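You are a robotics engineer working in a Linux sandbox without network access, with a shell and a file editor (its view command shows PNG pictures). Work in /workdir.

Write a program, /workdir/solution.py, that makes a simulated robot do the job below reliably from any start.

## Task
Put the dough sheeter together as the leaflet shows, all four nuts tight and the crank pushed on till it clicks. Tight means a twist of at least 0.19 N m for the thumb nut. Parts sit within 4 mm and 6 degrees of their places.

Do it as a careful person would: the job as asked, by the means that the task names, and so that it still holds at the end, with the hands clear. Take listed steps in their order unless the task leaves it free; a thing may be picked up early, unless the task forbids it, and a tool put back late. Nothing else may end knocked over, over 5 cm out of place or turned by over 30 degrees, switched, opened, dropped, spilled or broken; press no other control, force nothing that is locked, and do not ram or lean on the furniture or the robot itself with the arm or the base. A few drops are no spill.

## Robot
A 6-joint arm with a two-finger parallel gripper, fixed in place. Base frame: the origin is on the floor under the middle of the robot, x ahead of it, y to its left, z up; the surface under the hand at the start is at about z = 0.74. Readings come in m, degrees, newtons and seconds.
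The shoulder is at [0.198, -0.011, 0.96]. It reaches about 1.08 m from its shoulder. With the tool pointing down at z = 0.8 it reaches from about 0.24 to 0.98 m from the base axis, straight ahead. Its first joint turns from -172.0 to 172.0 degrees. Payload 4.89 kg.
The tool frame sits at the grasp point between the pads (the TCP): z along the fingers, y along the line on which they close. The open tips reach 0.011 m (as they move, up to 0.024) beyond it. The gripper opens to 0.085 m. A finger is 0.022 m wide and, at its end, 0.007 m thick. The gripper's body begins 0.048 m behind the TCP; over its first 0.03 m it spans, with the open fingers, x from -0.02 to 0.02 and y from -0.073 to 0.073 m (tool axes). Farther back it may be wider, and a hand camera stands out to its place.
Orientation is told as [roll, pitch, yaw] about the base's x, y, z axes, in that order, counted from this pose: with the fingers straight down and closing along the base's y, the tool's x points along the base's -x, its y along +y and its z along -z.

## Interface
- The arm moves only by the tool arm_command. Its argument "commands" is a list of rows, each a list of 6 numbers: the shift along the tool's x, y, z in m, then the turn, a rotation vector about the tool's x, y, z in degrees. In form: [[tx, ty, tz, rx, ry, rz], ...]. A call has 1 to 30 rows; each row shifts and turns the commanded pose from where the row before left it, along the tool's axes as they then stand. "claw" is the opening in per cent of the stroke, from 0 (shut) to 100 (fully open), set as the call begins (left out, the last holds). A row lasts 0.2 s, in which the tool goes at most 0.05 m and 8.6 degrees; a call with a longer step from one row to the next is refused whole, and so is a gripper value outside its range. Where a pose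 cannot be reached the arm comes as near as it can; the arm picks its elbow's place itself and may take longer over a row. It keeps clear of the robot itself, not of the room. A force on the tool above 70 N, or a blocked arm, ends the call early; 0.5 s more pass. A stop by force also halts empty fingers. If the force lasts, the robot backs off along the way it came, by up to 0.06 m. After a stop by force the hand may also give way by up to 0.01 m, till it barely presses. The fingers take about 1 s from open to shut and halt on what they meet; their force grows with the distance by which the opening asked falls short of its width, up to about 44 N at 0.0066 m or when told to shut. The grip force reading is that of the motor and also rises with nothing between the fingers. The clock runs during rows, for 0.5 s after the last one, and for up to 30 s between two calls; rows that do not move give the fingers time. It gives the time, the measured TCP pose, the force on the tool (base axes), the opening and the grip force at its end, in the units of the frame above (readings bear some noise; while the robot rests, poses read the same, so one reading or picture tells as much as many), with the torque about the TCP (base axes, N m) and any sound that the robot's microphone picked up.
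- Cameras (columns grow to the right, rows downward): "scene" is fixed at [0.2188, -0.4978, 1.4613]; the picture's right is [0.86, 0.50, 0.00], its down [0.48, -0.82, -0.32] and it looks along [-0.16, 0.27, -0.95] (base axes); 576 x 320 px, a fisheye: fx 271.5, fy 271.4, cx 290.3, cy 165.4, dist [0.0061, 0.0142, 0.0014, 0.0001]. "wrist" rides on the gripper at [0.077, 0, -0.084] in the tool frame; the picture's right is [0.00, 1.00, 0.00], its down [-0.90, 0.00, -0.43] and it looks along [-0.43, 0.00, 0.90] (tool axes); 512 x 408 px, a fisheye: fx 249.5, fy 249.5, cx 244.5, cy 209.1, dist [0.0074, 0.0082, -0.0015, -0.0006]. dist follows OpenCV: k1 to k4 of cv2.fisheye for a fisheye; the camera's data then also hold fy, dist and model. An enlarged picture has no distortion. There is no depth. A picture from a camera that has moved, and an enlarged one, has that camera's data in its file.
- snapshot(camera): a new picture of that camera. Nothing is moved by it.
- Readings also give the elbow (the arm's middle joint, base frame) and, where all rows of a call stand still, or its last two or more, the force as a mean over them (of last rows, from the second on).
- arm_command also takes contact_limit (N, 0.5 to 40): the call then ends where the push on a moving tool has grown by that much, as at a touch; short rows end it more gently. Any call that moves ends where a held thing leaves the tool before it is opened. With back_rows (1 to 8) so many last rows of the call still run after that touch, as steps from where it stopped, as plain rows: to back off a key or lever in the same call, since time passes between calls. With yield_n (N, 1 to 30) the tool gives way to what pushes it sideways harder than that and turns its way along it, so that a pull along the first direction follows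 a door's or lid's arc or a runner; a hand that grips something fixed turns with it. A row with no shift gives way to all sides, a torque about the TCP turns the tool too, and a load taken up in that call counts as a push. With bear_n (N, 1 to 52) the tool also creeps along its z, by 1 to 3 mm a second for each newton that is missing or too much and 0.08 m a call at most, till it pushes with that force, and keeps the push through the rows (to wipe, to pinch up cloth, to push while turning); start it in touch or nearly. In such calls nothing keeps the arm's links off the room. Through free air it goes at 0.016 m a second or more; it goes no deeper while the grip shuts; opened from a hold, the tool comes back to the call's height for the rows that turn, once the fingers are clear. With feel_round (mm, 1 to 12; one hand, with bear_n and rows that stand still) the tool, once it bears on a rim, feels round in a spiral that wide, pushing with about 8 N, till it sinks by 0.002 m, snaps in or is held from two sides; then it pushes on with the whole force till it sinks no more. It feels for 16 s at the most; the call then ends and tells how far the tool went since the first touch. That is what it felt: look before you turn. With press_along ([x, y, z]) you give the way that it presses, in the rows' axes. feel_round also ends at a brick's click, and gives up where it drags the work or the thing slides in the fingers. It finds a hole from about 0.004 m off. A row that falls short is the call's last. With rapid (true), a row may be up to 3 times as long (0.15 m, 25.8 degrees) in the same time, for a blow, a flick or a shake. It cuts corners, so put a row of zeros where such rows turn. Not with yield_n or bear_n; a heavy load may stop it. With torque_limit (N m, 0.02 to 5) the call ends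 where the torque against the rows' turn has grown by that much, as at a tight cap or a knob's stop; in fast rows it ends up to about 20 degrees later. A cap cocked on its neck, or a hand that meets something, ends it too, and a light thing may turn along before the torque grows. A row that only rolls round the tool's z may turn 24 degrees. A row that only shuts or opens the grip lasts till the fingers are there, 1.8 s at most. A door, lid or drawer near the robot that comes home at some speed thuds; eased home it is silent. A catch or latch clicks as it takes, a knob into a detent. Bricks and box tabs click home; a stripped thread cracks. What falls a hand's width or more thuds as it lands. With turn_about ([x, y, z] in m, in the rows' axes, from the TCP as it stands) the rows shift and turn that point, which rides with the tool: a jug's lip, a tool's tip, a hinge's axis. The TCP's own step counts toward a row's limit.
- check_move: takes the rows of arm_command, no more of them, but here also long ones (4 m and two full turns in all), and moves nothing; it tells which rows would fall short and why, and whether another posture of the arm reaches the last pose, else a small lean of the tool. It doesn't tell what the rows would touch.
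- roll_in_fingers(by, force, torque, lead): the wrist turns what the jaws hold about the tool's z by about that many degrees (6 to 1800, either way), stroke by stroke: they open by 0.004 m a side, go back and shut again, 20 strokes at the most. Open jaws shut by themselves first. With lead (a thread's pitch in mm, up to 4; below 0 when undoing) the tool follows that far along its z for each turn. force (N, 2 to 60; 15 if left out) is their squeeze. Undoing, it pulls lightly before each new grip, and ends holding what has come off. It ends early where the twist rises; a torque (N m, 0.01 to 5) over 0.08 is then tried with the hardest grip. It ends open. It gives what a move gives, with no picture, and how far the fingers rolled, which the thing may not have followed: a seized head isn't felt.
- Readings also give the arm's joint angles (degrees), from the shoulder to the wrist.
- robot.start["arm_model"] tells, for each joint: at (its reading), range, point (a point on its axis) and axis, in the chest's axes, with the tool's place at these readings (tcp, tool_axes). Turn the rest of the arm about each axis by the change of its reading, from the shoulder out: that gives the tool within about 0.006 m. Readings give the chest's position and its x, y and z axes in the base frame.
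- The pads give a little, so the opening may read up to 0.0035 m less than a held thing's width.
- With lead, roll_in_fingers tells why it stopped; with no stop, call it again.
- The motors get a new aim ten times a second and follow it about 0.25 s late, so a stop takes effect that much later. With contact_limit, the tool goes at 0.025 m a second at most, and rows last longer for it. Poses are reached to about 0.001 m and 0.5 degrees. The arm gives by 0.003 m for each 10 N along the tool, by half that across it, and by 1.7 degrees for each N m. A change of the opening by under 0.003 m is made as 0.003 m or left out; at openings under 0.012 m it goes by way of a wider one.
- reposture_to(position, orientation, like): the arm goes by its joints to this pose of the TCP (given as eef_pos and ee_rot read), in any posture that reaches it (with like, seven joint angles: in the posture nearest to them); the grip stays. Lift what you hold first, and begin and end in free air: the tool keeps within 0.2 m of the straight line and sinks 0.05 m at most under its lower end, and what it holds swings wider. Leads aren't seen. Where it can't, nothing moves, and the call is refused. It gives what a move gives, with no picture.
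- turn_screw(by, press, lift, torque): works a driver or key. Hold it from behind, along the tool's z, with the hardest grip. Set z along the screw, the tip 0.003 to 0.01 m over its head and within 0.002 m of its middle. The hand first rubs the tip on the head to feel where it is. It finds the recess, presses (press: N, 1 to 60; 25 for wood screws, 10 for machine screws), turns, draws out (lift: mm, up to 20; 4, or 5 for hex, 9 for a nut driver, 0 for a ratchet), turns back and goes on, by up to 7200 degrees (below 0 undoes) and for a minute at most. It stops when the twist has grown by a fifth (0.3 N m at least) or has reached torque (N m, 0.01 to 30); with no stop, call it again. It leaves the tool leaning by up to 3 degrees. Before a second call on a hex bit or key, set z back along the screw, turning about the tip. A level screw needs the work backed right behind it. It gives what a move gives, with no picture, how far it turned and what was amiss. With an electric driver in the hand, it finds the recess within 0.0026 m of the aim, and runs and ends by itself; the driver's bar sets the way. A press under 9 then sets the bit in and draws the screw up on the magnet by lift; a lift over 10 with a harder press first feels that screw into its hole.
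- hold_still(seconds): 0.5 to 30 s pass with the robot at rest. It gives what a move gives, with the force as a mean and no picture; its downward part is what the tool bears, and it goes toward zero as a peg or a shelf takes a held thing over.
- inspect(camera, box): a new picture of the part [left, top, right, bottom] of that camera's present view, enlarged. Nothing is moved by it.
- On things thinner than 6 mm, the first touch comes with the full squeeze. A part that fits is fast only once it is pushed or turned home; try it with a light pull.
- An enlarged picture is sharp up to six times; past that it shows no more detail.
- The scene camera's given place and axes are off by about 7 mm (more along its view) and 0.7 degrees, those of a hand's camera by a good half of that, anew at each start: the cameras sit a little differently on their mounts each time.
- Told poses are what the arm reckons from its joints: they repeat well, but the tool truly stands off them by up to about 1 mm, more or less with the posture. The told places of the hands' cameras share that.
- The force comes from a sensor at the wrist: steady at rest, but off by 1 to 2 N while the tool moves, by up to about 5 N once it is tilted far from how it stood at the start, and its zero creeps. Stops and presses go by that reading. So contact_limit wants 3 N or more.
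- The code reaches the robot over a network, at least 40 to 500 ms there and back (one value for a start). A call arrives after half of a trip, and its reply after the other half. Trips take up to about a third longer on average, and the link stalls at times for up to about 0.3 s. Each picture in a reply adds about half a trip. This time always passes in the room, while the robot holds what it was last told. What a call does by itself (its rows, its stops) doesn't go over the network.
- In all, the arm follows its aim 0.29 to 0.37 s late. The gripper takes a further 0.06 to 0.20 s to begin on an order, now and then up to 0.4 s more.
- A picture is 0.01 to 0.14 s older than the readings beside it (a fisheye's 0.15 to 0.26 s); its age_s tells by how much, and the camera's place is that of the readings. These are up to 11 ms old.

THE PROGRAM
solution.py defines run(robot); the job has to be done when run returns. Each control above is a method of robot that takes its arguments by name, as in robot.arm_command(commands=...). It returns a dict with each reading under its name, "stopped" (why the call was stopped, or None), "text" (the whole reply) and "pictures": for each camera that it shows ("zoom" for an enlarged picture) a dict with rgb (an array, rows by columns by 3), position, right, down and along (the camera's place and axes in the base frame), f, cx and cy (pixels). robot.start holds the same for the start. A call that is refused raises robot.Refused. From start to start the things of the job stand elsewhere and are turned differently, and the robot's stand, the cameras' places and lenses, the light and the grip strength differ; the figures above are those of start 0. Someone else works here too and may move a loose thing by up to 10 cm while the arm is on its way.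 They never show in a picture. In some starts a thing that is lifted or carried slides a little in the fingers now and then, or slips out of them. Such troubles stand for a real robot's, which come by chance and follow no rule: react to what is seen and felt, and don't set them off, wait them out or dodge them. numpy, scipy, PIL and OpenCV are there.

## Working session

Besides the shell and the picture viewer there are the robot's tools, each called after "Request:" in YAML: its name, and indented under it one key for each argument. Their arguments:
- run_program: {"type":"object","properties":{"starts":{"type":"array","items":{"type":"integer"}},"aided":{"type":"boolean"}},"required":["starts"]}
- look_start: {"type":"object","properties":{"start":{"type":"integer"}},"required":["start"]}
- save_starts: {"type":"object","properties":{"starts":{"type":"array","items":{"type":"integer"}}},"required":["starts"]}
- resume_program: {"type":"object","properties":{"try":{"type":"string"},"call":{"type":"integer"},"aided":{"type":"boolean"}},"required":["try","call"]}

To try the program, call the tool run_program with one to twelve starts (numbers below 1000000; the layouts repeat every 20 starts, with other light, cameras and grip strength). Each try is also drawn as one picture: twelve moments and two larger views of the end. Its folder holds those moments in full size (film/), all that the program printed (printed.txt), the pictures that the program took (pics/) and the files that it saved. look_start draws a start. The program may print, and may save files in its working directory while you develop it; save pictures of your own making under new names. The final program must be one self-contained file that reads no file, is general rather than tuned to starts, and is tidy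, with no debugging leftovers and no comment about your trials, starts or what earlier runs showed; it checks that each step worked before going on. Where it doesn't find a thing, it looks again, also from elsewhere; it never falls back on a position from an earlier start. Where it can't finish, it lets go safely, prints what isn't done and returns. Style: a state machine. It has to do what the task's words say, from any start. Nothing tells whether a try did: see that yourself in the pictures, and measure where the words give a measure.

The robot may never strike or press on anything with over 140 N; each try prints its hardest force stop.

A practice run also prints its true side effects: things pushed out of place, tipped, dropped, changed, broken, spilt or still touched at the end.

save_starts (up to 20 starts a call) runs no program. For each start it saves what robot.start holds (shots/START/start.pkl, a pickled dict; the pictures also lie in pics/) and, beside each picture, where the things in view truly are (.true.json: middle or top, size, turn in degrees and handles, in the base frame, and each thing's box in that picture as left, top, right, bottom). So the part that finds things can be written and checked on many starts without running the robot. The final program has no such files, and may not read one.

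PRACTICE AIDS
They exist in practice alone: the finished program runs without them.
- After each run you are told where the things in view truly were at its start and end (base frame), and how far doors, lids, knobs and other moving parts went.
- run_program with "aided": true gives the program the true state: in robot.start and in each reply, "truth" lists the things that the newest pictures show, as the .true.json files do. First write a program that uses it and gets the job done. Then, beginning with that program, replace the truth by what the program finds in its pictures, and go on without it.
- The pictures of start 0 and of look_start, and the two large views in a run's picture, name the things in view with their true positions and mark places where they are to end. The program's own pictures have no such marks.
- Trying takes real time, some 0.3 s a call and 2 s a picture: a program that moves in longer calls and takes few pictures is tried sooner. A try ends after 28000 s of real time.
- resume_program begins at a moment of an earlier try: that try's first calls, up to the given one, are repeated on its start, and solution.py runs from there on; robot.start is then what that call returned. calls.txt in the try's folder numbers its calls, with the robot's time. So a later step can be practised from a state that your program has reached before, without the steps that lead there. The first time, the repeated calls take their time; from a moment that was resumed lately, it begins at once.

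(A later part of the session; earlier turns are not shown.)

```bash
cd /workdir; cat src/10_geometry.py src/20_parts.py
```

```text
import functools
import math

import cv2
import numpy as np
from scipy import ndimage
from scipy.spatial import ConvexHull
from scipy.spatial.transform import Rotation

MM = 0.001


# ---------------------------------------------------------------- poses (4 x 4 matrices)

def pose(t=(0, 0, 0), rot=None):
    m = np.eye(4)
    m[:3, 3] = t
    if rot is not None:
        m[:3, :3] = rot
    return m


def shift(x=0.0, y=0.0, z=0.0):
    return pose((x, y, z))


def turn(axis, degrees):
    return pose(rot=Rotation.from_euler(axis, degrees, degrees=True).as_matrix())


def twist(v):
    """Pose from a shift in m and a rotation vector in degrees."""
    return pose(v[:3], Rotation.from_rotvec(v[3:6], degrees=True).as_matrix())


def untwist(m):
    return np.r_[m[:3, 3], Rotation.from_matrix(m[:3, :3]).as_rotvec(degrees=True)]


def inverse(m):
    return pose(-m[:3, :3].T @ m[:3, 3], m[:3, :3].T)


def apply(m, points):
    return np.asarray(points, float) @ m[:3, :3].T + m[:3, 3]


def heading(m):
    return math.degrees(math.atan2(m[1, 0], m[0, 0]))


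def bearing(point):
    return math.degrees(math.atan2(point[1], point[0]))


def wrap(degrees, period=360.0):
    return (degrees + period / 2) % period - period / 2


def angle_between(a, b):
    return math.degrees(math.atan2(np.linalg.norm(np.cross(a, b)), np.dot(a, b)))


def flat_pose(x, y, z, yaw):
    return shift(x, y, z) @ turn("z", yaw)


# ---------------------------------------------------------------- shapes made of convex solids

def box(x0, x1, y0, y1, z0, z1):
    return np.array([(x, y, z) for x in (x0, x1) for y in (y0, y1) for z in (z0, z1)], float)


def prism_x(outline, x0, x1):
    return np.array([(x, y, z) for x in (x0, x1) for y, z in outline], float)


def circle(radius, x, y, z, sides=24):
    a = (np.arange(sides) + 0.5) * 2 * np.pi / sides
    return np.c_[x + radius * np.cos(a), y + radius * np.sin(a), np.full(sides, z)]


def lathe_z(profile, x=0.0, y=0.0, sides=24):
    return np.vstack([circle(r, x, y, z, sides) for z, r in profile])


def lathe_x(profile, y=0.0, z=0.0, sides=24):
    return lathe_z(profile, y, z, sides)[:, [2, 0, 1]]


class Shape:
    """A rigid thing: convex solids and hole rims (corner points in mm), with points along its edges."""

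    def __init__(self, solids, rims=(), spacing=2.0):
        self.corners = np.vstack(list(solids) + list(rims)) * MM
        self.solids = [s * MM for s in solids]
        self.planes, self.bounds = [], []
        edges, first = [], 0
        for solid in self.solids:
            hull = ConvexHull(solid)
            self.planes.append(np.unique(hull.equations.round(7), axis=0))
            middle = (solid.min(0) + solid.max(0)) / 2
            self.bounds.append((middle, np.linalg.norm(solid - middle, axis=1).max()))
            for i, (triangle, others) in enumerate(zip(hull.simplices, hull.neighbors)):
                for k, j in enumerate(others):
                    n1, n2 = hull.equations[i, :3], hull.equations[j, :3]
                    if j > i and n1 @ n2 < 0.9999:
                        a, b = np.delete(triangle, k) + first
                        edges.append((a, b, n1, n2, n1 @ n2 < 0.85))
            first += len(solid)
        up = np.array([0.0, 0.0, 1.0])
        for rim in rims:
            edges += [(first + i, first + (i + 1) % len(rim), up, up, True) for i in range(len(rim))]
            first += len(rim)
        self._sample(edges, spacing * MM)

    def _sample(self, edges, spacing):
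        a, b, n1, n2, sharp = (np.array(column) for column in zip(*edges))
        lengths = np.linalg.norm(self.corners[b] - self.corners[a], axis=1)
        counts = np.maximum(1, np.round(lengths / spacing)).astype(int)
        edge = np.repeat(np.arange(len(a)), counts)
        part = np.concatenate([(np.arange(n) + 0.5) / n for n in counts])
        a, b, n1, n2, sharp = a[edge], b[edge], n1[edge], n2[edge], sharp[edge]
        along = self.corners[b] - self.corners[a]
        points = self.corners[a] + along * part[:, None]
        on_face1, on_face2, outside = (self.contains(points + 0.3 * MM * d) for d in (n1 - n2, n2 - n1, n1 + n2))
        is_rim = (n1 * n2).sum(1) > 0.9999
        keep = is_rim | (~outside & ~(sharp & (on_face1 | on_face2))) | (sharp & outside & (on_face1 != on_face2))
        self.ends = np.c_[a, b, part][keep]
        self.points, self.n1, self.n2, self.sharp = points[keep], n1[keep], n2[keep], sharp[keep]
        self.tangents = (along / lengths[edge, None])[keep]
        self.weights = (lengths / counts / spacing)[edge][keep]

    def distance(self, points):
        """A lower bound of the distance from the shape; below zero inside it."""
        return np.min([(points @ p[:, :3].T + p[:, 3]).max(1) for p in self.planes], axis=0)

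    def contains(self, points):
        return self.distance(points) < -0.02 * MM

    def hides(self, points, eye):
        """Which points have some of the shape between them and the eye."""
        rays = eye - points
        lengths = np.linalg.norm(rays, axis=1)
        rays = rays / lengths[:, None]
        hidden = np.zeros(len(points), bool)
        for planes, (middle, radius) in zip(self.planes, self.bounds):
            near = np.flatnonzero(~hidden & (np.linalg.norm(np.cross(middle - points, rays), axis=1) < radius))
            if not len(near):
                continue
            height = points[near] @ planes[:, :3].T + planes[:, 3] + 0.06 * MM
            slope = rays[near] @ planes[:, :3].T
            slope[np.abs(slope) < 1e-9] = 1e-9
            crossing = -height / slope
            enter = np.maximum(np.where(slope < 0, crossing, -np.inf).max(1), 0)
            leave = np.minimum(np.where(slope > 0, crossing, np.inf).min(1), lengths[near])
            hidden[near] = leave > enter
        return hidden

    def edges_seen_from(self, eye):
        """Indices of the edge points that show from the eye, and whether each lies on an outline."""
        rays = eye - self.points
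        front1, front2 = (rays * self.n1).sum(1) > 0, (rays * self.n2).sum(1) > 0
        outline = front1 != front2
        index = np.flatnonzero(outline | (self.sharp & front1))
        index = index[~self.hides(self.points[index], eye)]
        return index, outline[index]


# ---------------------------------------------------------------- the things of the job (mm)
#
# In the frame's axes x runs along the rollers toward the crank, y away from the red front panel, z up.
# Every part has the same axes as the frame once it is in its place.

BENCH_Z = 0.74
WALL_X, STUD_Y, PIN_Y = 78.0, 29.0, 64.0
SLOT_Z, WALL_Z, PIN_Z, TOWER_Z, STUD_Z = 45.0, 77.8, 90.0, 116.4, 142.0
SHORT_HEIGHT, TALL_HEIGHT, BAR_HEIGHT, NUT_HEIGHT = 24.0, 47.0, 11.2, 18.0
WHITE_AXIS_Z, BLUE_AXIS_Z = 62.0, 109.0
SHOULDER_X, SHAFT_TIP_X = 100.0, 114.0
SIDES = (-1, 1)


class Kind:
    """A sort of thing: its coloured solids, how it lies on the bench and the turn after which it looks the same."""

    def __init__(self, name, painted, rims=(), spacing=2.0, period=360.0, rest=0.0):
        self.name, self.period, self.rest = name, period, rest * MM
        self.colours = [colour for colour, _ in painted]
        self.shape = Shape([solid for _, solid in painted], rims, spacing)
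        low, high = self.shape.corners.min(0), self.shape.corners.max(0)
        self.middle, self.radius = (low + high) / 2, np.linalg.norm(high - low) / 2


def paint(colour, *solids):
    return [(colour, solid) for solid in solids]


def frame_kind():
    parts = paint("white", box(-100, 100, -93.4, 93.4, 3, 13)) + paint("red", box(-68, 68, -86, -82, 13, 48.6))
    for s in SIDES:
        x0, x1 = s * 68, s * 88
        parts += paint("white", box(x0, x1, -88, 88, 13, SLOT_Z))
        for t in SIDES:
            tower = [(t * 10.5, SLOT_Z), (t * 40, SLOT_Z), (t * 40, TOWER_Z), (t * 12.5, TOWER_Z),
                     (t * 10.5, TOWER_Z - 2)]
            parts += paint("white", box(x0, x1, t * 40, t * 88, SLOT_Z, WALL_Z), prism_x(tower, x0, x1))
            parts += paint(None, lathe_z([(TOWER_Z, 3), (STUD_Z - 1, 3), (STUD_Z, 2.2)], s * WALL_X, t * STUD_Y, 16),
                           lathe_z([(WALL_Z, 3.4), (PIN_Z - 2, 3.4), (PIN_Z, 2.2)], s * WALL_X, t * PIN_Y, 16))
    return Kind("frame", parts)


def block_kind(name, height):
    floor = height - 12.4
    solids = [box(-13.7, 13.7, -9.7, 9.7, 0, floor)]
    for t in SIDES:
        cheek = [(t * 5.3, floor), (t * 9.7, floor), (t * 9.7, height), (t * 7.1, height), (t * 5.3, height - 1.8)]
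        solids.append(prism_x(cheek, -13.7, 13.7))
        solids += [box(s * 10.7, s * 13.7, t * 9.7, t * 13.7, 0, height) for s in SIDES]
    return Kind(name, paint("brass", *solids), spacing=1.0, period=180.0)


def roller_kind(colour, with_tip):
    parts = paint(colour, lathe_x([(-63, 20.5), (-61.5, 22), (61.5, 22), (63, 20.5)], sides=32))
    parts += paint("black", lathe_x([(-106, 24), (-95, 24)])) + paint(None, lathe_x([(-95, 5), (99.5, 5)], sides=16))
    if with_tip:
        parts += paint(None, lathe_x([(99.5, 4), (SHAFT_TIP_X - 1.5, 4), (SHAFT_TIP_X, 2.8)], sides=16))
    return Kind(colour + " roller", parts, rest=31.0)


def rack_kind():
    solids = [box(-73, 73, -12, 12, 0, 4.7)]
    for s in SIDES:
        solids += [box(s * 73, s * 83, -70, 70, 0, 25), box(s * 73, s * 83, -33.5, 33.5, 25, 33)]
        solids += [box(s * 73, s * 83, t * 50.5, t * 70, 25, 33) for t in SIDES]
    return Kind("roller rest", paint("green", *solids), spacing=3.0, period=180.0)


def bar_kind():
    parts = paint("black", box(-10, 10, -40, 40, 0, BAR_HEIGHT))
    parts += paint(None, lathe_z([(BAR_HEIGHT, 3), (20.7, 3), (22.7, 2)], sides=16))
    return Kind("clamp bar", parts, [circle(4.6, 0, t * STUD_Y, BAR_HEIGHT, 16) for t in SIDES], 1.5, 180.0)


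def nut_kind():
    parts = paint("red", lathe_z([(5, 13.1), (NUT_HEIGHT - 1.8, 13.1), (NUT_HEIGHT, 11.3)]))
    parts += paint("brass", lathe_z([(0, 7), (5, 7)]))
    return Kind("thumb nut", parts, [circle(r, 0, 0, NUT_HEIGHT, 16) for r in (3.3, 4.4)], 1.0, 0.0)


def table_kind(colour):
    solids = [box(-88, 88, -46, 22, 0, 4), box(-60, 60, 22, 38, 0, 4)]
    solids += [box(s * 53, s * 59, -46, 20, 4, 26) for s in SIDES]
    return Kind(colour + " dough table", paint(colour, *solids), [circle(4, s * WALL_X, 0, 4, 16) for s in SIDES])


def guard_kind():
    solids = [box(-60, 60, -32, 32, 8, 12), box(-27, 27, -6.5, 6.5, 12, 32)]
    for s in SIDES:
        solids += [box(-60, 60, s * 29, s * 32, 0, 8), box(s * 60, s * 68, -10, 10, 8, 12),
                   box(s * 68, s * 88, -10, 10, 0, 12)]
    return Kind("finger guard", paint("yellow", *solids), [circle(4.3, s * WALL_X, 0, 12, 16) for s in SIDES],
                period=180.0)


def crank_kind():
    parts = paint("steel", lathe_x([(0, 10), (1, 11), (24, 11), (25, 10)]), box(17.3, 23.2, 0, 72, -6.8, 6.8))
    parts += paint("black", lathe_x([(23.2, 7.8), (27, 11), (68.2, 11), (72, 7.8)], 65, 0))
    return Kind("crank", parts, spacing=1.5, rest=11.0)


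FRAME, RACK, BAR, NUT, GUARD, CRANK = frame_kind(), rack_kind(), bar_kind(), nut_kind(), guard_kind(), crank_kind()
SHORT_BLOCK, TALL_BLOCK = block_kind("short block", SHORT_HEIGHT), block_kind("tall block", TALL_HEIGHT)
WHITE_ROLLER, BLUE_ROLLER = roller_kind("white", False), roller_kind("blue", True)
WHITE_TABLE, GREEN_TABLE = table_kind("white"), table_kind("green")
LEAFLET = Kind("leaflet", paint("white", prism_x([(0, 0), (151, 264), (152, 263), (1, 0)], -212, 212)), spacing=6.0)


# ---------------------------------------------------------------- the hand (tool axes)

def tip_depth(width):
    """How far the finger tips reach beyond the TCP at this opening (m)."""
    return math.sqrt(0.0575 ** 2 - (width / 2 - 0.0057) ** 2) - 0.033


@functools.lru_cache(maxsize=None)
def _hand_shape(width_mm, with_wrist):
    half, tip = width_mm / 2, tip_depth(width_mm * MM) / MM
    solids = [lathe_z([(-64, 32), (-80, 42), (-90, 42)], sides=12)]
    for s in SIDES:
        knuckle = [(half + 1.5, tip - 40), (half + 13.5, tip - 40), (19, -80), (7, -80)]
        linkage = [(half + 8, tip - 26), (half + 31, tip - 48), (70, -72), (66, -94), (30, -94)]
        solids += [box(-11, 11, s * half, s * (half + 7.5), tip - 38, tip),
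                   prism_x([(s * y, z) for y, z in knuckle], -19.5, 19.5),
                   prism_x([(s * y, z) for y, z in linkage], -13.5, 13.5)]
    if with_wrist:
        solids += [lathe_z([(-90, 42), (-170, 44), (-300, 62)], sides=12), box(64, 101, -16, 16, -112, -78),
                   box(30, 70, -6, 6, -112, -98)]
    return Shape(solids, spacing=3.0)


def hand_shape(width, with_wrist=True):
    """The gripper at this opening; with the wrist comes the camera's housing, too."""
    return _hand_shape(round(width / MM), with_wrist)
```

```bash
cd /workdir; cat src/50_arm.py src/60_bench.py
```

```text
# ---------------------------------------------------------------- the arm

DOWN = pose(rot=np.diag([-1.0, 1.0, -1.0]))
FULL_WIDTH = 0.085
STILL = [0.0] * 6


class Trouble(Exception):
    """A step did not go as it should."""


def tool_pose(position, yaw, pitch=0.0):
    return shift(*position) @ turn("z", yaw) @ turn("y", pitch) @ DOWN


def raised(m, height):
    return shift(z=height) @ m


class Links:
    """The arm's measures, enough to tell what it reaches and how far its first and last joints then stand."""

    def __init__(self, start):
        model = start["arm_model"]
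        points, axes = np.array(model["point"]) + start["chest position"], np.array(model["axis"])
        tcp, tool_axes = np.array(model["tcp"]) + start["chest position"], np.array(model["tool_axes"]).T
        side = axes[1]
        self.base = np.r_[points[0, :2], points[1, 2]]
        self.hand = (tcp - points[5]) @ tool_axes[:, 2]
        wrist = tcp - self.hand * tool_axes[:, 2]
        self.offset = (wrist - self.base) @ side
        self.knuckle = np.linalg.norm(np.cross(wrist - points[4], side))
        self.length = sum(np.linalg.norm(np.cross(points[i] - points[j], side)) for i, j in ((1, 3), (3, 4)))
        self.last_range = model["range"][6][1]

    def solve(self, tool):
        """The arm's spare length (m) and the angles of its first and last joints at this tool pose."""
        wrist = tool[:3, 3] - self.hand * tool[:3, 2] - self.base
        first = math.atan2(wrist[1], wrist[0]) - math.asin(min(self.offset / math.hypot(*wrist[:2]), 1))
        side = np.array([-math.sin(first), math.cos(first), 0])
        outward = np.cross(tool[:3, 2], side)
        span = wrist - self.knuckle * outward / np.linalg.norm(outward) - self.offset * side
        last = math.atan2(-side @ tool[:3, 0], side @ tool[:3, 1])
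        return self.length - np.linalg.norm(span), math.degrees(first), -math.degrees(last)

    def reaches(self, tool, spare=0.003, spare_turn=6.0):
        length, _, last = self.solve(tool)
        return length > spare and abs(last) < self.last_range - spare_turn

    def drawn_in(self, tool, spare=0.012):
        """The pose, moved toward the base as far as it takes to reach it."""
        for _ in range(6):
            lack = spare - self.solve(tool)[0]
            if lack <= 0:
                break
            inward = (self.base - tool[:3, 3]) * (1, 1, 0)
            tool = shift(*inward / np.linalg.norm(inward) * (lack + MM)) @ tool
        return tool


class Arm:
    """The robot's controls in terms of poses. `aim` is the pose last asked for, `tool` the one last measured."""

    def __init__(self, robot):
        self.robot = robot
        self.links = Links(robot.start)
        self.mount_error = np.eye(4)
        self.heard = ""
        self.read(robot.start)
        self.aim = self.tool
        self.lens = View(robot.start["pictures"]["wrist"], self.tool, self.width, self.mount_error)
        self.mount = inverse(self.tool) @ self.lens.told

    def read(self, reply):
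        self.tool = pose(reply["eef_pos"], Rotation.from_euler("xyz", reply["ee_rot"], degrees=True).as_matrix()) @ DOWN
        self.width, self.force = reply["width"], np.array(reply["wrist_force"])
        self.stopped, self.text = reply["stopped"], reply["text"]
        log_reply(reply)  # DEV
        return reply

    def command(self, rows, **options):
        for first in range(0, len(rows), 30):
            log("  cmd", len(rows[first:first + 30]), np.sum(rows[first:first + 30], 0) * (1e3, 1e3, 1e3, 1, 1, 1), options)  # DEV
            self.read(self.robot.arm_command(commands=[list(map(float, row)) for row in rows[first:first + 30]],
                                             **options))
            if self.stopped:
                self.aim = self.tool
                return False
        return True

    def rows_between(self, start, goal, step):
        """Rows along a straight line that start and end gently and keep the last joint within its range."""
        (_, first0, last0), (_, first1, last1) = self.links.solve(start), self.links.solve(goal)
        spin = (first1 - first0) - (last1 - last0)
        rest = untwist(inverse(turn("z", spin) @ start) @ goal)[3:]
        way = goal[:3, 3] - start[:3, 3]
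        size = max(np.linalg.norm(way) / step, (abs(spin) + np.linalg.norm(rest)) / 8.0)
        count = math.ceil(size) + (2 if size > 1.5 else 0) or 1
        paces = np.minimum(np.minimum(np.arange(1, count + 1), np.arange(count, 0, -1)) * 0.5, 1.0)
        rows, before = [], start
        for part in np.cumsum(paces) / paces.sum():
            now = turn("z", spin * part) @ start @ twist(np.r_[0, 0, 0, rest * part])
            now[:3, 3] = start[:3, 3] + way * part
            rows.append(untwist(inverse(before) @ now))
            before = now
        return rows

    def try_move(self, *goals, step=0.04, **options):
        """Go through the poses; tells whether the arm got to the end without being stopped."""
        rows = []
        for goal in goals:
            rows += self.rows_between(self.aim, goal, step)
            self.aim = goal
        return self.command(rows, **options)

    def move(self, *goals, **options):
        if not self.try_move(*goals, **options):
            raise Trouble("the arm was stopped: " + self.stopped)
        error = untwist(inverse(self.tool) @ self.aim)
        if np.linalg.norm(error[:3]) > 0.012 or np.linalg.norm(error[3:]) > 4:
            self.aim = self.tool
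            raise Trouble("the arm fell short of a pose")

    def rest(self, seconds=0.5):
        self.read(self.robot.hold_still(seconds=seconds))

    def trim(self, tolerance=0.3 * MM, turn_tolerance=0.3, tries=4):
        """In free air: take out what is left between the measured pose and the aim."""
        for _ in range(tries):
            error = untwist(inverse(self.tool) @ self.aim)
            log("  trim", error * (1e3, 1e3, 1e3, 1, 1, 1))  # DEV
            if np.linalg.norm(error[:2]) < tolerance and abs(error[2]) < 2 * tolerance \
                    and np.abs(error[3:]).max() < turn_tolerance:
                return
            self.command([0.8 * error, STILL, STILL])

    def set_width(self, width, rows=3):
        self.command([STILL] * rows, claw=float(np.clip(100 * width / FULL_WIDTH, 0, 100)))

    def _view(self, picture):
        self.tool = camera_pose(picture) @ inverse(self.mount)
        log_picture(picture, self)  # DEV
        return View(picture, self.tool, self.width, self.mount_error)

    def snapshot(self):
        return self._view(self.robot.snapshot(camera="wrist")["pictures"]["wrist"])

    def zoom(self, points, margin=12):
        """An enlarged picture of these points."""
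        lens = self.lens
        pixels = np.clip(lens.pixels(apply(inverse(self.tool @ self.mount @ self.mount_error), points)), 0, lens.size)
        half = np.clip(np.ptp(pixels, axis=0).max() / 2 + margin, 45, 170)
        middle = np.clip((pixels.min(0) + pixels.max(0)) / 2, half, lens.size - half)
        part = [int(round(edge)) for edge in np.r_[middle - half, middle + half]]
        return self._view(self.robot.inspect(camera="wrist", box=part)["pictures"]["zoom"])


# ---------------------------------------------------------------- what is where on the bench

SURVEY_Z = 1.13
STOCK = (((BLUE_ROLLER,), 1), ((WHITE_ROLLER,), 1), ((GUARD,), 1), ((GREEN_TABLE,), 1), ((WHITE_TABLE,), 1),
         ((CRANK,), 1), ((BAR,), 2), ((SHORT_BLOCK, TALL_BLOCK), 4), ((NUT,), 4))


def survey_pose(direction, distance, pitch):
    return tool_pose(apply(turn("z", direction), (distance, 0, SURVEY_Z)), direction, pitch)


class Bench:
    """The things as last seen, and the ways of looking for them."""

    def __init__(self, arm):
        self.arm = arm
        self.z, self.colour, self.outline = BENCH_Z, None, None
        self.frame = None
        self.loose, self.fixtures, self.fitted = [], [], []

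    @property
    def sheeter(self):
        """The frame and the parts that are on it."""
        return [self.frame] + [Thing(kind, self.frame.place @ place) for kind, place in self.fitted]

    def around(self, point, reach, but=None):
        return [thing for thing in self.sheeter + self.fixtures + self.loose
                if thing is not but and np.linalg.norm(thing.middle - point) < reach + thing.kind.radius]

    def look_from(self, tool):
        self.arm.move(self.arm.links.drawn_in(tool), step=0.048)
        self.arm.rest()
        return self.arm.snapshot()

    def find_frame(self):
        start = bearing(self.arm.tool[:3, 3])
        self.arm.move(raised(self.arm.aim, SURVEY_Z - self.arm.aim[2, 3]))
        views = []
        for offset in (0, -25, 25, -50, 50):
            views.append(self.look_from(survey_pose(start + offset, 0.68, 5)))
            self.colour = bench_colour(views)
            found = Search(views, self.colour, self.z).find((FRAME,), 1, least=0.25)
            if found:
                self.frame = found[0]
                return True
        return False

    def survey(self):
        middle = bearing(self.frame.middle)
        spots = [(-28, 0.6, 10), (-22, 0.8, 5), (0, 0.78, 5), (22, 0.8, 5), (28, 0.6, 10)]
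        if bearing(self.arm.tool[:3, 3]) > middle:
            spots.reverse()
        return [self.look_from(survey_pose(middle + offset, distance, pitch)) for offset, distance, pitch in spots]

    def calibrate(self, far_views):
        """Find how the hand's camera truly sits, from pictures of the frame taken from all round."""
        over, ahead = self.frame.place[:3, 3], bearing(self.frame.middle)
        views = list(far_views)
        for yaw, pitch, height in ((0, 25, 0.28), (-110, 0, 0.2), (-37, 0, 0.2), (37, 0, 0.2), (110, 0, 0.2)):
            whole = self.look_from(tool_pose(over + (0, 0, height), ahead + yaw, pitch))
            views += [whole, self.arm.zoom(self.frame.corners, 0)]
        guess = self.frame.place
        sigmas = (0.02, 0.02, MM, 0, 0, 3) + (0.005,) * 3 + (0.5,) * 3
        params, score = fit_edges(views, FRAME.shape,
                                  lambda p, k: inverse(views[k].told @ twist(p[6:])) @ guess @ twist(p[:6]),
                                  sigmas, np.array([10, 8, 6, 4, 3, 2, 1.5, 1]) * MM)
        self.arm.mount_error = twist(params[6:])
        self.frame.place = guess @ twist(params[:6])
        self.z = self.frame.place[2, 3]
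        for view in far_views:
            view.camera = view.told @ self.arm.mount_error
        log("calibrated", round(score, 2), fmt6(self.arm.mount_error), fmt(self.frame.place))  # DEV
        return score > 0.5

    def search(self, views, known):
        return Search(views, self.colour, self.z, self.outline, known)

    def take_stock(self, views):
        """Find the leaflet, the roller rest and every loose part in the survey's pictures."""
        self.outline = Search(views, self.colour, self.z).outline_of("bench")
        search = self.search(views, self.sheeter)
        self.fixtures = search.find_leaflet()
        self.loose = [thing for kinds, count in STOCK for thing in search.find(kinds, count)]
        rollers = [thing.place for thing in self.loose if thing.kind in (WHITE_ROLLER, BLUE_ROLLER)]
        if len(rollers) == 2:
            between = flat_pose(*(rollers[0][:2, 3] + rollers[1][:2, 3]) / 2, self.z, heading(rollers[0]))
            self.fixtures.append(search.settle(RACK, between, 4 * MM))

    def track(self, thing, views, reach=4 * MM, others=()):
        """Fit a thing where it was last seen; tells whether it is still there."""
        others = [other.body for other in self.around(thing.middle, 0.15, thing)] + list(others)
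        sigmas = (reach, reach, 0.3 * MM, 0, 0, 5 if thing.kind.period else 0)
        place, score = fit_pose(views, thing.kind.shape, thing.place, sigmas, (reach, reach / 2, MM), others)
        log("  track", thing.kind.name, round(score, 2), fmt6(inverse(thing.place) @ place))  # DEV
        if score > 0.42:
            thing.place, thing.score = place, score
        return score > 0.42

    def clearance(self, tools, width, but=None):
        """The least gap between the hand at these poses and the things around it."""
        hand = hand_shape(width)
        return min([gap_between(hand, tool, *thing.body) for tool in tools
                    for thing in self.around(tool[:3, 3], 0.11, but)], default=1.0)
```

```bash
cd /workdir; cat src/70_steps.py src/80_job.py dev/devlog.py build.py dev/x1.py
```

```text
# ---------------------------------------------------------------- the leaflet's steps and the grips

class Grip:
    """Where the finger tips take a part (mm, its axes), how the hand is turned, and the part's width there."""

    def __init__(self, tips, yaw, width):
        self.width = width * MM
        self.tool = raised(tool_pose(np.array(tips) * MM, yaw), tip_depth(self.width))


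ROLLER_GRIPS = [Grip((-8, 0, -12), yaw, 44) for yaw in (0, 180)]
TABLE_GRIPS = [Grip((s * 56, -13, 8), t * 90, 6) for s in SIDES for t in SIDES]
GRIPS = {SHORT_BLOCK: [Grip((0, 0, 12), 90, 28)], TALL_BLOCK: [Grip((0, 0, 30), 90, 28)],
         WHITE_ROLLER: ROLLER_GRIPS, BLUE_ROLLER: ROLLER_GRIPS, BAR: [Grip((0, 0, 2.5), 0, 80)],
         NUT: [Grip((0, 0, 7), 0, 26)], WHITE_TABLE: TABLE_GRIPS, GREEN_TABLE: TABLE_GRIPS,
         GUARD: [Grip((0, 0, 15), 0, 13)], CRANK: [Grip((12, 0, -7), yaw, 22) for yaw in (0, 180)]}


class Step:
    """A part and its place on the frame. It comes in along `way` and can first touch `entry` mm before its place."""

    def __init__(self, kind, place, entry, yaw=0.0, way=(0, 0, -1), berth=0.0):
        self.kind, self.goal = kind, flat_pose(*np.array(place) * MM, yaw)
        self.entry, self.way, self.berth = entry * MM, np.array(way, float), berth * MM

    def short_of(self, distance):
        return shift(*-self.way * distance) @ self.goal


BAR_TOP_Z = TOWER_Z + BAR_HEIGHT
STEPS = ([Step(SHORT_BLOCK, (s * WALL_X, 0, SLOT_Z), TOWER_Z - SLOT_Z) for s in SIDES]
         + [Step(WHITE_ROLLER, (0, 0, WHITE_AXIS_Z), TOWER_Z + 5 - WHITE_AXIS_Z)]
         + [Step(TALL_BLOCK, (s * WALL_X, 0, SLOT_Z + SHORT_HEIGHT), TALL_HEIGHT) for s in SIDES]
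         + [Step(BLUE_ROLLER, (0, 0, BLUE_AXIS_Z), TOWER_Z + 22 - BLUE_AXIS_Z)]
         + [Step(BAR, (s * WALL_X, 0, TOWER_Z), STUD_Z - TOWER_Z) for s in SIDES]
         + [Step(NUT, (s * WALL_X, s * t * STUD_Y, BAR_TOP_Z), STUD_Z - BAR_TOP_Z) for t in SIDES for s in SIDES]
         + [Step(WHITE_TABLE, (0, -PIN_Y, WALL_Z), PIN_Z - WALL_Z, berth=8),
            Step(GREEN_TABLE, (0, PIN_Y, WALL_Z), PIN_Z - WALL_Z, yaw=180, berth=8),
            Step(GUARD, (0, 0, BAR_TOP_Z), 18),
            Step(CRANK, (SHOULDER_X, 0, BLUE_AXIS_Z), SHAFT_TIP_X - SHOULDER_X, way=(-1, 0, 0))])


def like_turns(kind):
    """The turns about its upright axis after which a part is as it was."""
    return [turn("z", yaw) for yaw in np.arange(0, 360, kind.period or 22.5)]


# ---------------------------------------------------------------- the job

CARRY_HEIGHT = 0.185


class Job:
    """A state machine: each state is a method that returns the next state."""

    def __init__(self, robot):
        self.arm = Arm(robot)
        self.bench = Bench(self.arm)
        self.todo = list(STEPS)
        self.part = self.grip = self.held = None
        self.pick_turn = self.put_turn = None
        self.opening = FULL_WIDTH

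    @property
    def step(self):
        return self.todo[0]

    def run(self, state=None):
        state = state or self.get_bearings
        while state:
            log("==", state.__name__, self.step.kind.name if self.todo else "", f"call {_N['call'] - 1}")  # DEV
            dev_state(self, state)  # DEV
            state = state()

    # -------- ways

    def hang(self):
        """How far the fingers or what they hold reach below the TCP."""
        return max(0.024, apply(self.held, self.part.kind.shape.corners)[:, 2].max() if self.held is not None else 0)

    def way_up(self, tool):
        """Poses from this one up to the height at which the hand passes over the sheeter."""
        height, links = self.bench.z + CARRY_HEIGHT + self.hang() - tool[2, 3], self.arm.links
        if height < 0.01:
            return []
        top = links.drawn_in(raised(tool, height))
        if height < 0.07 or np.allclose(top[:2, 3], tool[:2, 3]):
            return [top]
        return [links.drawn_in(raised(tool, 0.06), 0.002), top]

    def travel(self, goal, **options):
        step = 0.045 if self.held is None else 0.035
        self.arm.move(*self.way_up(self.arm.aim), *self.way_up(goal)[::-1], goal, step=step, **options)

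    def pick_pose(self):
        return self.part.place @ self.pick_turn @ self.grip.tool

    def put_pose(self, short):
        return self.bench.frame.place @ self.step.short_of(short) @ self.put_turn @ inverse(self.held)

    def best_turn(self, place, grip, openings, but):
        """Of the like turns of a part at this place, the one where the hand has most room: (worth, turn, opening)."""
        best = (-1.0, None, None)
        for like in like_turns(self.step.kind):
            tool = place @ like @ grip.tool
            if self.arm.links.reaches(tool):
                way = [tool, raised(tool, 0.025), raised(tool, 0.06)] + self.way_up(tool)
                for narrowing, opening in enumerate(openings):
                    room = min(self.bench.clearance(way, opening, but), 8 * MM)
                    worth = room - narrowing * MM - abs(self.arm.links.solve(tool)[2]) * 0.01 * MM
                    best = max(best, (worth, like, opening), key=lambda option: option[0])
                    if room == 8 * MM:
                        break
        return best

    def plan_grip(self):
        options = []
        for grip in GRIPS[self.step.kind]:
            openings = sorted({min(grip.width + extra * MM, FULL_WIDTH) for extra in (18, 11, 6)}, reverse=True)
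            pick = self.best_turn(self.part.place, grip, openings, self.part)
            put = self.best_turn(self.bench.frame.place @ self.step.goal, grip, openings[-1:], self.part)
            log("  grip", round(pick[0] * 1e3, 1), pick[2], round(put[0] * 1e3, 1))  # DEV
            options.append((min(pick[0], put[0]) + 0.2 * max(pick[0], put[0]), grip, pick[1], put[1], pick[2]))
        worth, self.grip, self.pick_turn, self.put_turn, self.opening = max(options, key=lambda option: option[0])
        return worth > -0.1

    # -------- states

    def get_bearings(self):
        bench = self.bench
        if not bench.find_frame():
            raise Trouble("the frame was not found")
        views = bench.survey()
        bench.colour = bench_colour(views)
        bench.frame = bench.search(views, ()).find((FRAME,), 1, bench.frame.middle, 0.2)[0]
        bench.calibrate(views)
        bench.take_stock(views)
        log("stock", *[f"\n  {t.kind.name} {t.score:.2f} {fmt(t.place)}" for t in bench.fixtures + bench.loose])  # DEV
        return self.choose_part

    def choose_part(self):
        if not self.todo:
            return None
        goal = (self.bench.frame.place @ self.step.goal)[:3, 3]
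        parts = [thing for thing in self.bench.loose if thing.kind is self.step.kind]
        self.part = min(parts, key=lambda thing: np.linalg.norm(thing.middle - goal))
        self.plan_grip()
        return self.approach

    def approach(self):
        arm = self.arm
        self.travel(self.way_up(self.pick_pose())[-1], claw=100 * self.opening / FULL_WIDTH)
        arm.rest()
        if not self.bench.track(self.part, [arm.snapshot()]):
            raise Trouble("the part is gone")
        return self.pick

    def pick(self):
        arm = self.arm
        over = self.part.corners[:, 2].max() + 0.045 - self.pick_pose()[2, 3]
        arm.move(raised(self.pick_pose(), over))
        arm.rest()
        if not self.bench.track(self.part, [arm.zoom(self.part.corners)]):
            raise Trouble("the part is gone")
        arm.move(raised(self.pick_pose(), over - 0.018))
        arm.trim(0.7 * MM, 1.0)
        arm.move(self.pick_pose(), step=0.005, contact_limit=6)
        arm.trim(0.5 * MM, 0.7)
        arm.set_width(0, rows=5)
        log("  gripped", arm.width, fmt6(inverse(self.pick_pose()) @ arm.tool))  # DEV
        self.held = inverse(self.grip.tool)
        self.bench.loose.remove(self.part)
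        return self.carry

    def see_held(self, view):
        pads = shift(z=tip_depth(self.grip.width) - 0.006)
        start, rest = inverse(view.camera) @ view.tool @ pads, inverse(pads) @ self.held
        params, score = fit_edges([view], self.step.kind.shape, lambda p, k: start @ twist(p) @ rest,
                                  (2 * MM, 0.5 * MM, MM, 0.5, 2, 0.7), (3 * MM, 1.5 * MM, MM, 0.6 * MM))
        self.held = pads @ twist(params) @ rest
        log("  held", round(score, 2), params * (1e3, 1e3, 1e3, 1, 1, 1))  # DEV

    def carry(self):
        arm, step = self.arm, self.step
        arm.move(raised(arm.aim, 0.02), step=0.008)
        arm.rest()
        self.see_held(arm.zoom(apply(arm.tool @ self.held, step.kind.shape.corners)))
        hover = self.put_pose(step.entry + 0.006)
        outward = apply(self.bench.frame.place @ step.goal, (0, -step.berth, 0)) - (self.bench.frame.place @ step.goal)[:3, 3]
        self.travel(shift(*outward) @ hover)
        if step.berth:
            arm.move(hover)
        return self.align

    def align(self):
        arm, step, frame = self.arm, self.step, self.bench.frame
        arm.rest()
        corners = step.kind.shape.corners
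        whole = arm.snapshot()
        close = arm.zoom(np.vstack([apply(arm.tool @ self.held, corners),
                                    apply(frame.place @ step.short_of(step.entry - 0.015), corners)]), 25)
        self.see_held(close)
        others = [thing.body for thing in self.bench.sheeter[1:]] + [(step.kind.shape, arm.tool @ self.held)]
        place, score = fit_pose([whole, close], FRAME.shape, frame.place, (3 * MM, 3 * MM, MM, 0.1, 0.1, 2),
                                (4 * MM, 2 * MM, MM, 0.7 * MM), others)
        log("  frame", round(score, 2), fmt6(inverse(frame.place) @ place))  # DEV
        frame.place = place
        arm.move(self.put_pose(step.entry + 0.003))
        arm.trim()
        return self.insert

    def insert(self):
        arm, step = self.arm, self.step
        for attempt in range(4):
            arm.try_move(self.put_pose(-0.004), step=0.003, contact_limit=6)
            error = inverse(self.bench.frame.place @ step.goal @ self.put_turn) @ arm.tool @ self.held
            log("  at", fmt6(error), arm.force)  # DEV
            if error[2, 3] < 0.002:
                return self.release
        raise Trouble("stuck")

    def release(self):
        arm, step = self.arm, self.step
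        arm.set_width(self.grip.width + 0.006)
        self.held = None
        arm.move(*self.way_up(arm.aim), step=0.02)
        arm.rest()
        placed = Thing(step.kind, self.bench.frame.place @ step.goal)
        place, score = fit_pose([arm.zoom(placed.corners, 25)], step.kind.shape, placed.place, (MM, MM, MM, 1, 1, 1),
                                others=[thing.body for thing in self.bench.sheeter])
        log("  placed", round(score, 2), fmt6(inverse(placed.place) @ place))  # DEV
        self.bench.fitted.append((step.kind, step.goal))
        self.todo.pop(0)
        return self.choose_part


import pickle, time
np.set_printoptions(precision=2, suppress=True, linewidth=200)
_LOG = open("log.txt", "w")
_N = dict(pic=0, call=0)
def log(*a):
    print(*a, file=_LOG, flush=True)
def log_reply(r):
    extra = [l for l in r["text"].split("\n") if not l.startswith(("time_s", "eef_pos", "ee_rot", "wrist_force", "moment", "width", "grasp_force", "joint", "elbow", "chest", "truth"))]
    log(f"   #{_N['call']} t={r['time_s']}", r["eef_pos"], r["ee_rot"], "F", r["wrist_force"], "M", r["moment"], "w", r["width"], r["grasp_force"], "q6", r["joint angles"][-1], *extra)
    _N["call"] += 1
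def log_picture(pic, arm):
    pickle.dump(dict(pic, tool=arm.tool, width=arm.width, err=arm.mount_error), open(f"v{_N['pic']:03d}.pkl", "wb"))
    log(f"  #{_N['call']} picture", _N["pic"]); _N["pic"] += 1; _N["call"] += 1
def fmt(m):
    return f"({m[0,3]*1e3:.1f} {m[1,3]*1e3:.1f} {m[2,3]*1e3:.1f} | {heading(m):.1f} tilt {angle_between(m[:3,2],(0,0,1)):.1f})"
def fmt6(m):
    return str(untwist(m) * (1e3, 1e3, 1e3, 1, 1, 1))
def dev_state(job, state):
    kinds = {k.name: k for k in globals().values() if isinstance(k, Kind)}
    class P(pickle.Pickler):
        def persistent_id(self, o):
            if o is job.arm.robot: return ("robot", 0)
            if isinstance(o, Kind): return ("kind", o.name)
            if isinstance(o, Step) and o in STEPS: return ("step", STEPS.index(o))
            if isinstance(o, Grip):
                for k, gs in GRIPS.items():
                    if o in gs: return ("grip", (k.name, gs.index(o)))
            if isinstance(o, Thing): return ("thing", (id(o), o.kind.name, {a: b for a, b in vars(o).items() if a != "kind"}))
    d = dict(job={k: v for k, v in vars(job).items() if k not in ("arm", "bench") and not callable(v)}, bench={k: v for k, v in vars(job.bench).items() if k != "arm"},
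             arm=dict(aim=job.arm.aim, mount_error=job.arm.mount_error), state=state.__name__)
    P(open(f"state{_N['call'] - 1:04d}.pkl", "wb")).dump(d)
def dev_restore(job, path):
    kinds = {k.name: k for k in globals().values() if isinstance(k, Kind)}; things = {}
    class U(pickle.Unpickler):
        def persistent_load(self, p):
            t, v = p
            if t == "kind": return kinds[v]
            if t == "step": return STEPS[v]
            if t == "grip": return GRIPS[kinds[v[0]]][v[1]]
            if t == "thing":
                if v[0] not in things: things[v[0]] = Thing(kinds[v[1]], None); vars(things[v[0]]).update(v[2])
                return things[v[0]]
    d = U(path).load()
    vars(job).update(d["job"]); vars(job.bench).update(d["bench"]); vars(job.arm).update(d["arm"])
    return getattr(job, d["state"])
import sys,glob,re
final='final' in sys.argv
extra=[a for a in sys.argv[1:] if a.endswith('.py')]
parts=[open(f).read() for f in sorted(glob.glob('/workdir/src/*.py'))]
if not final: parts.insert(1 if not parts[0].startswith('"""') or 'import' in parts[0] else 2,open('/workdir/dev/devlog.py').read())
text=''.join(parts)+''.join('\n\n'+open(f).read() for f in extra)
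if final: text=''.join(l for l in text.splitlines(True) if not l.rstrip().endswith('# DEV'))
compile(text,'solution.py','exec'); open('/workdir/solution.py','w').write(text); print(len(text.splitlines()),'lines')
def run(robot):
    job=Job(robot); job.todo=job.todo[:8]
    try: job.run()
    except Trouble as e: print(e)
```

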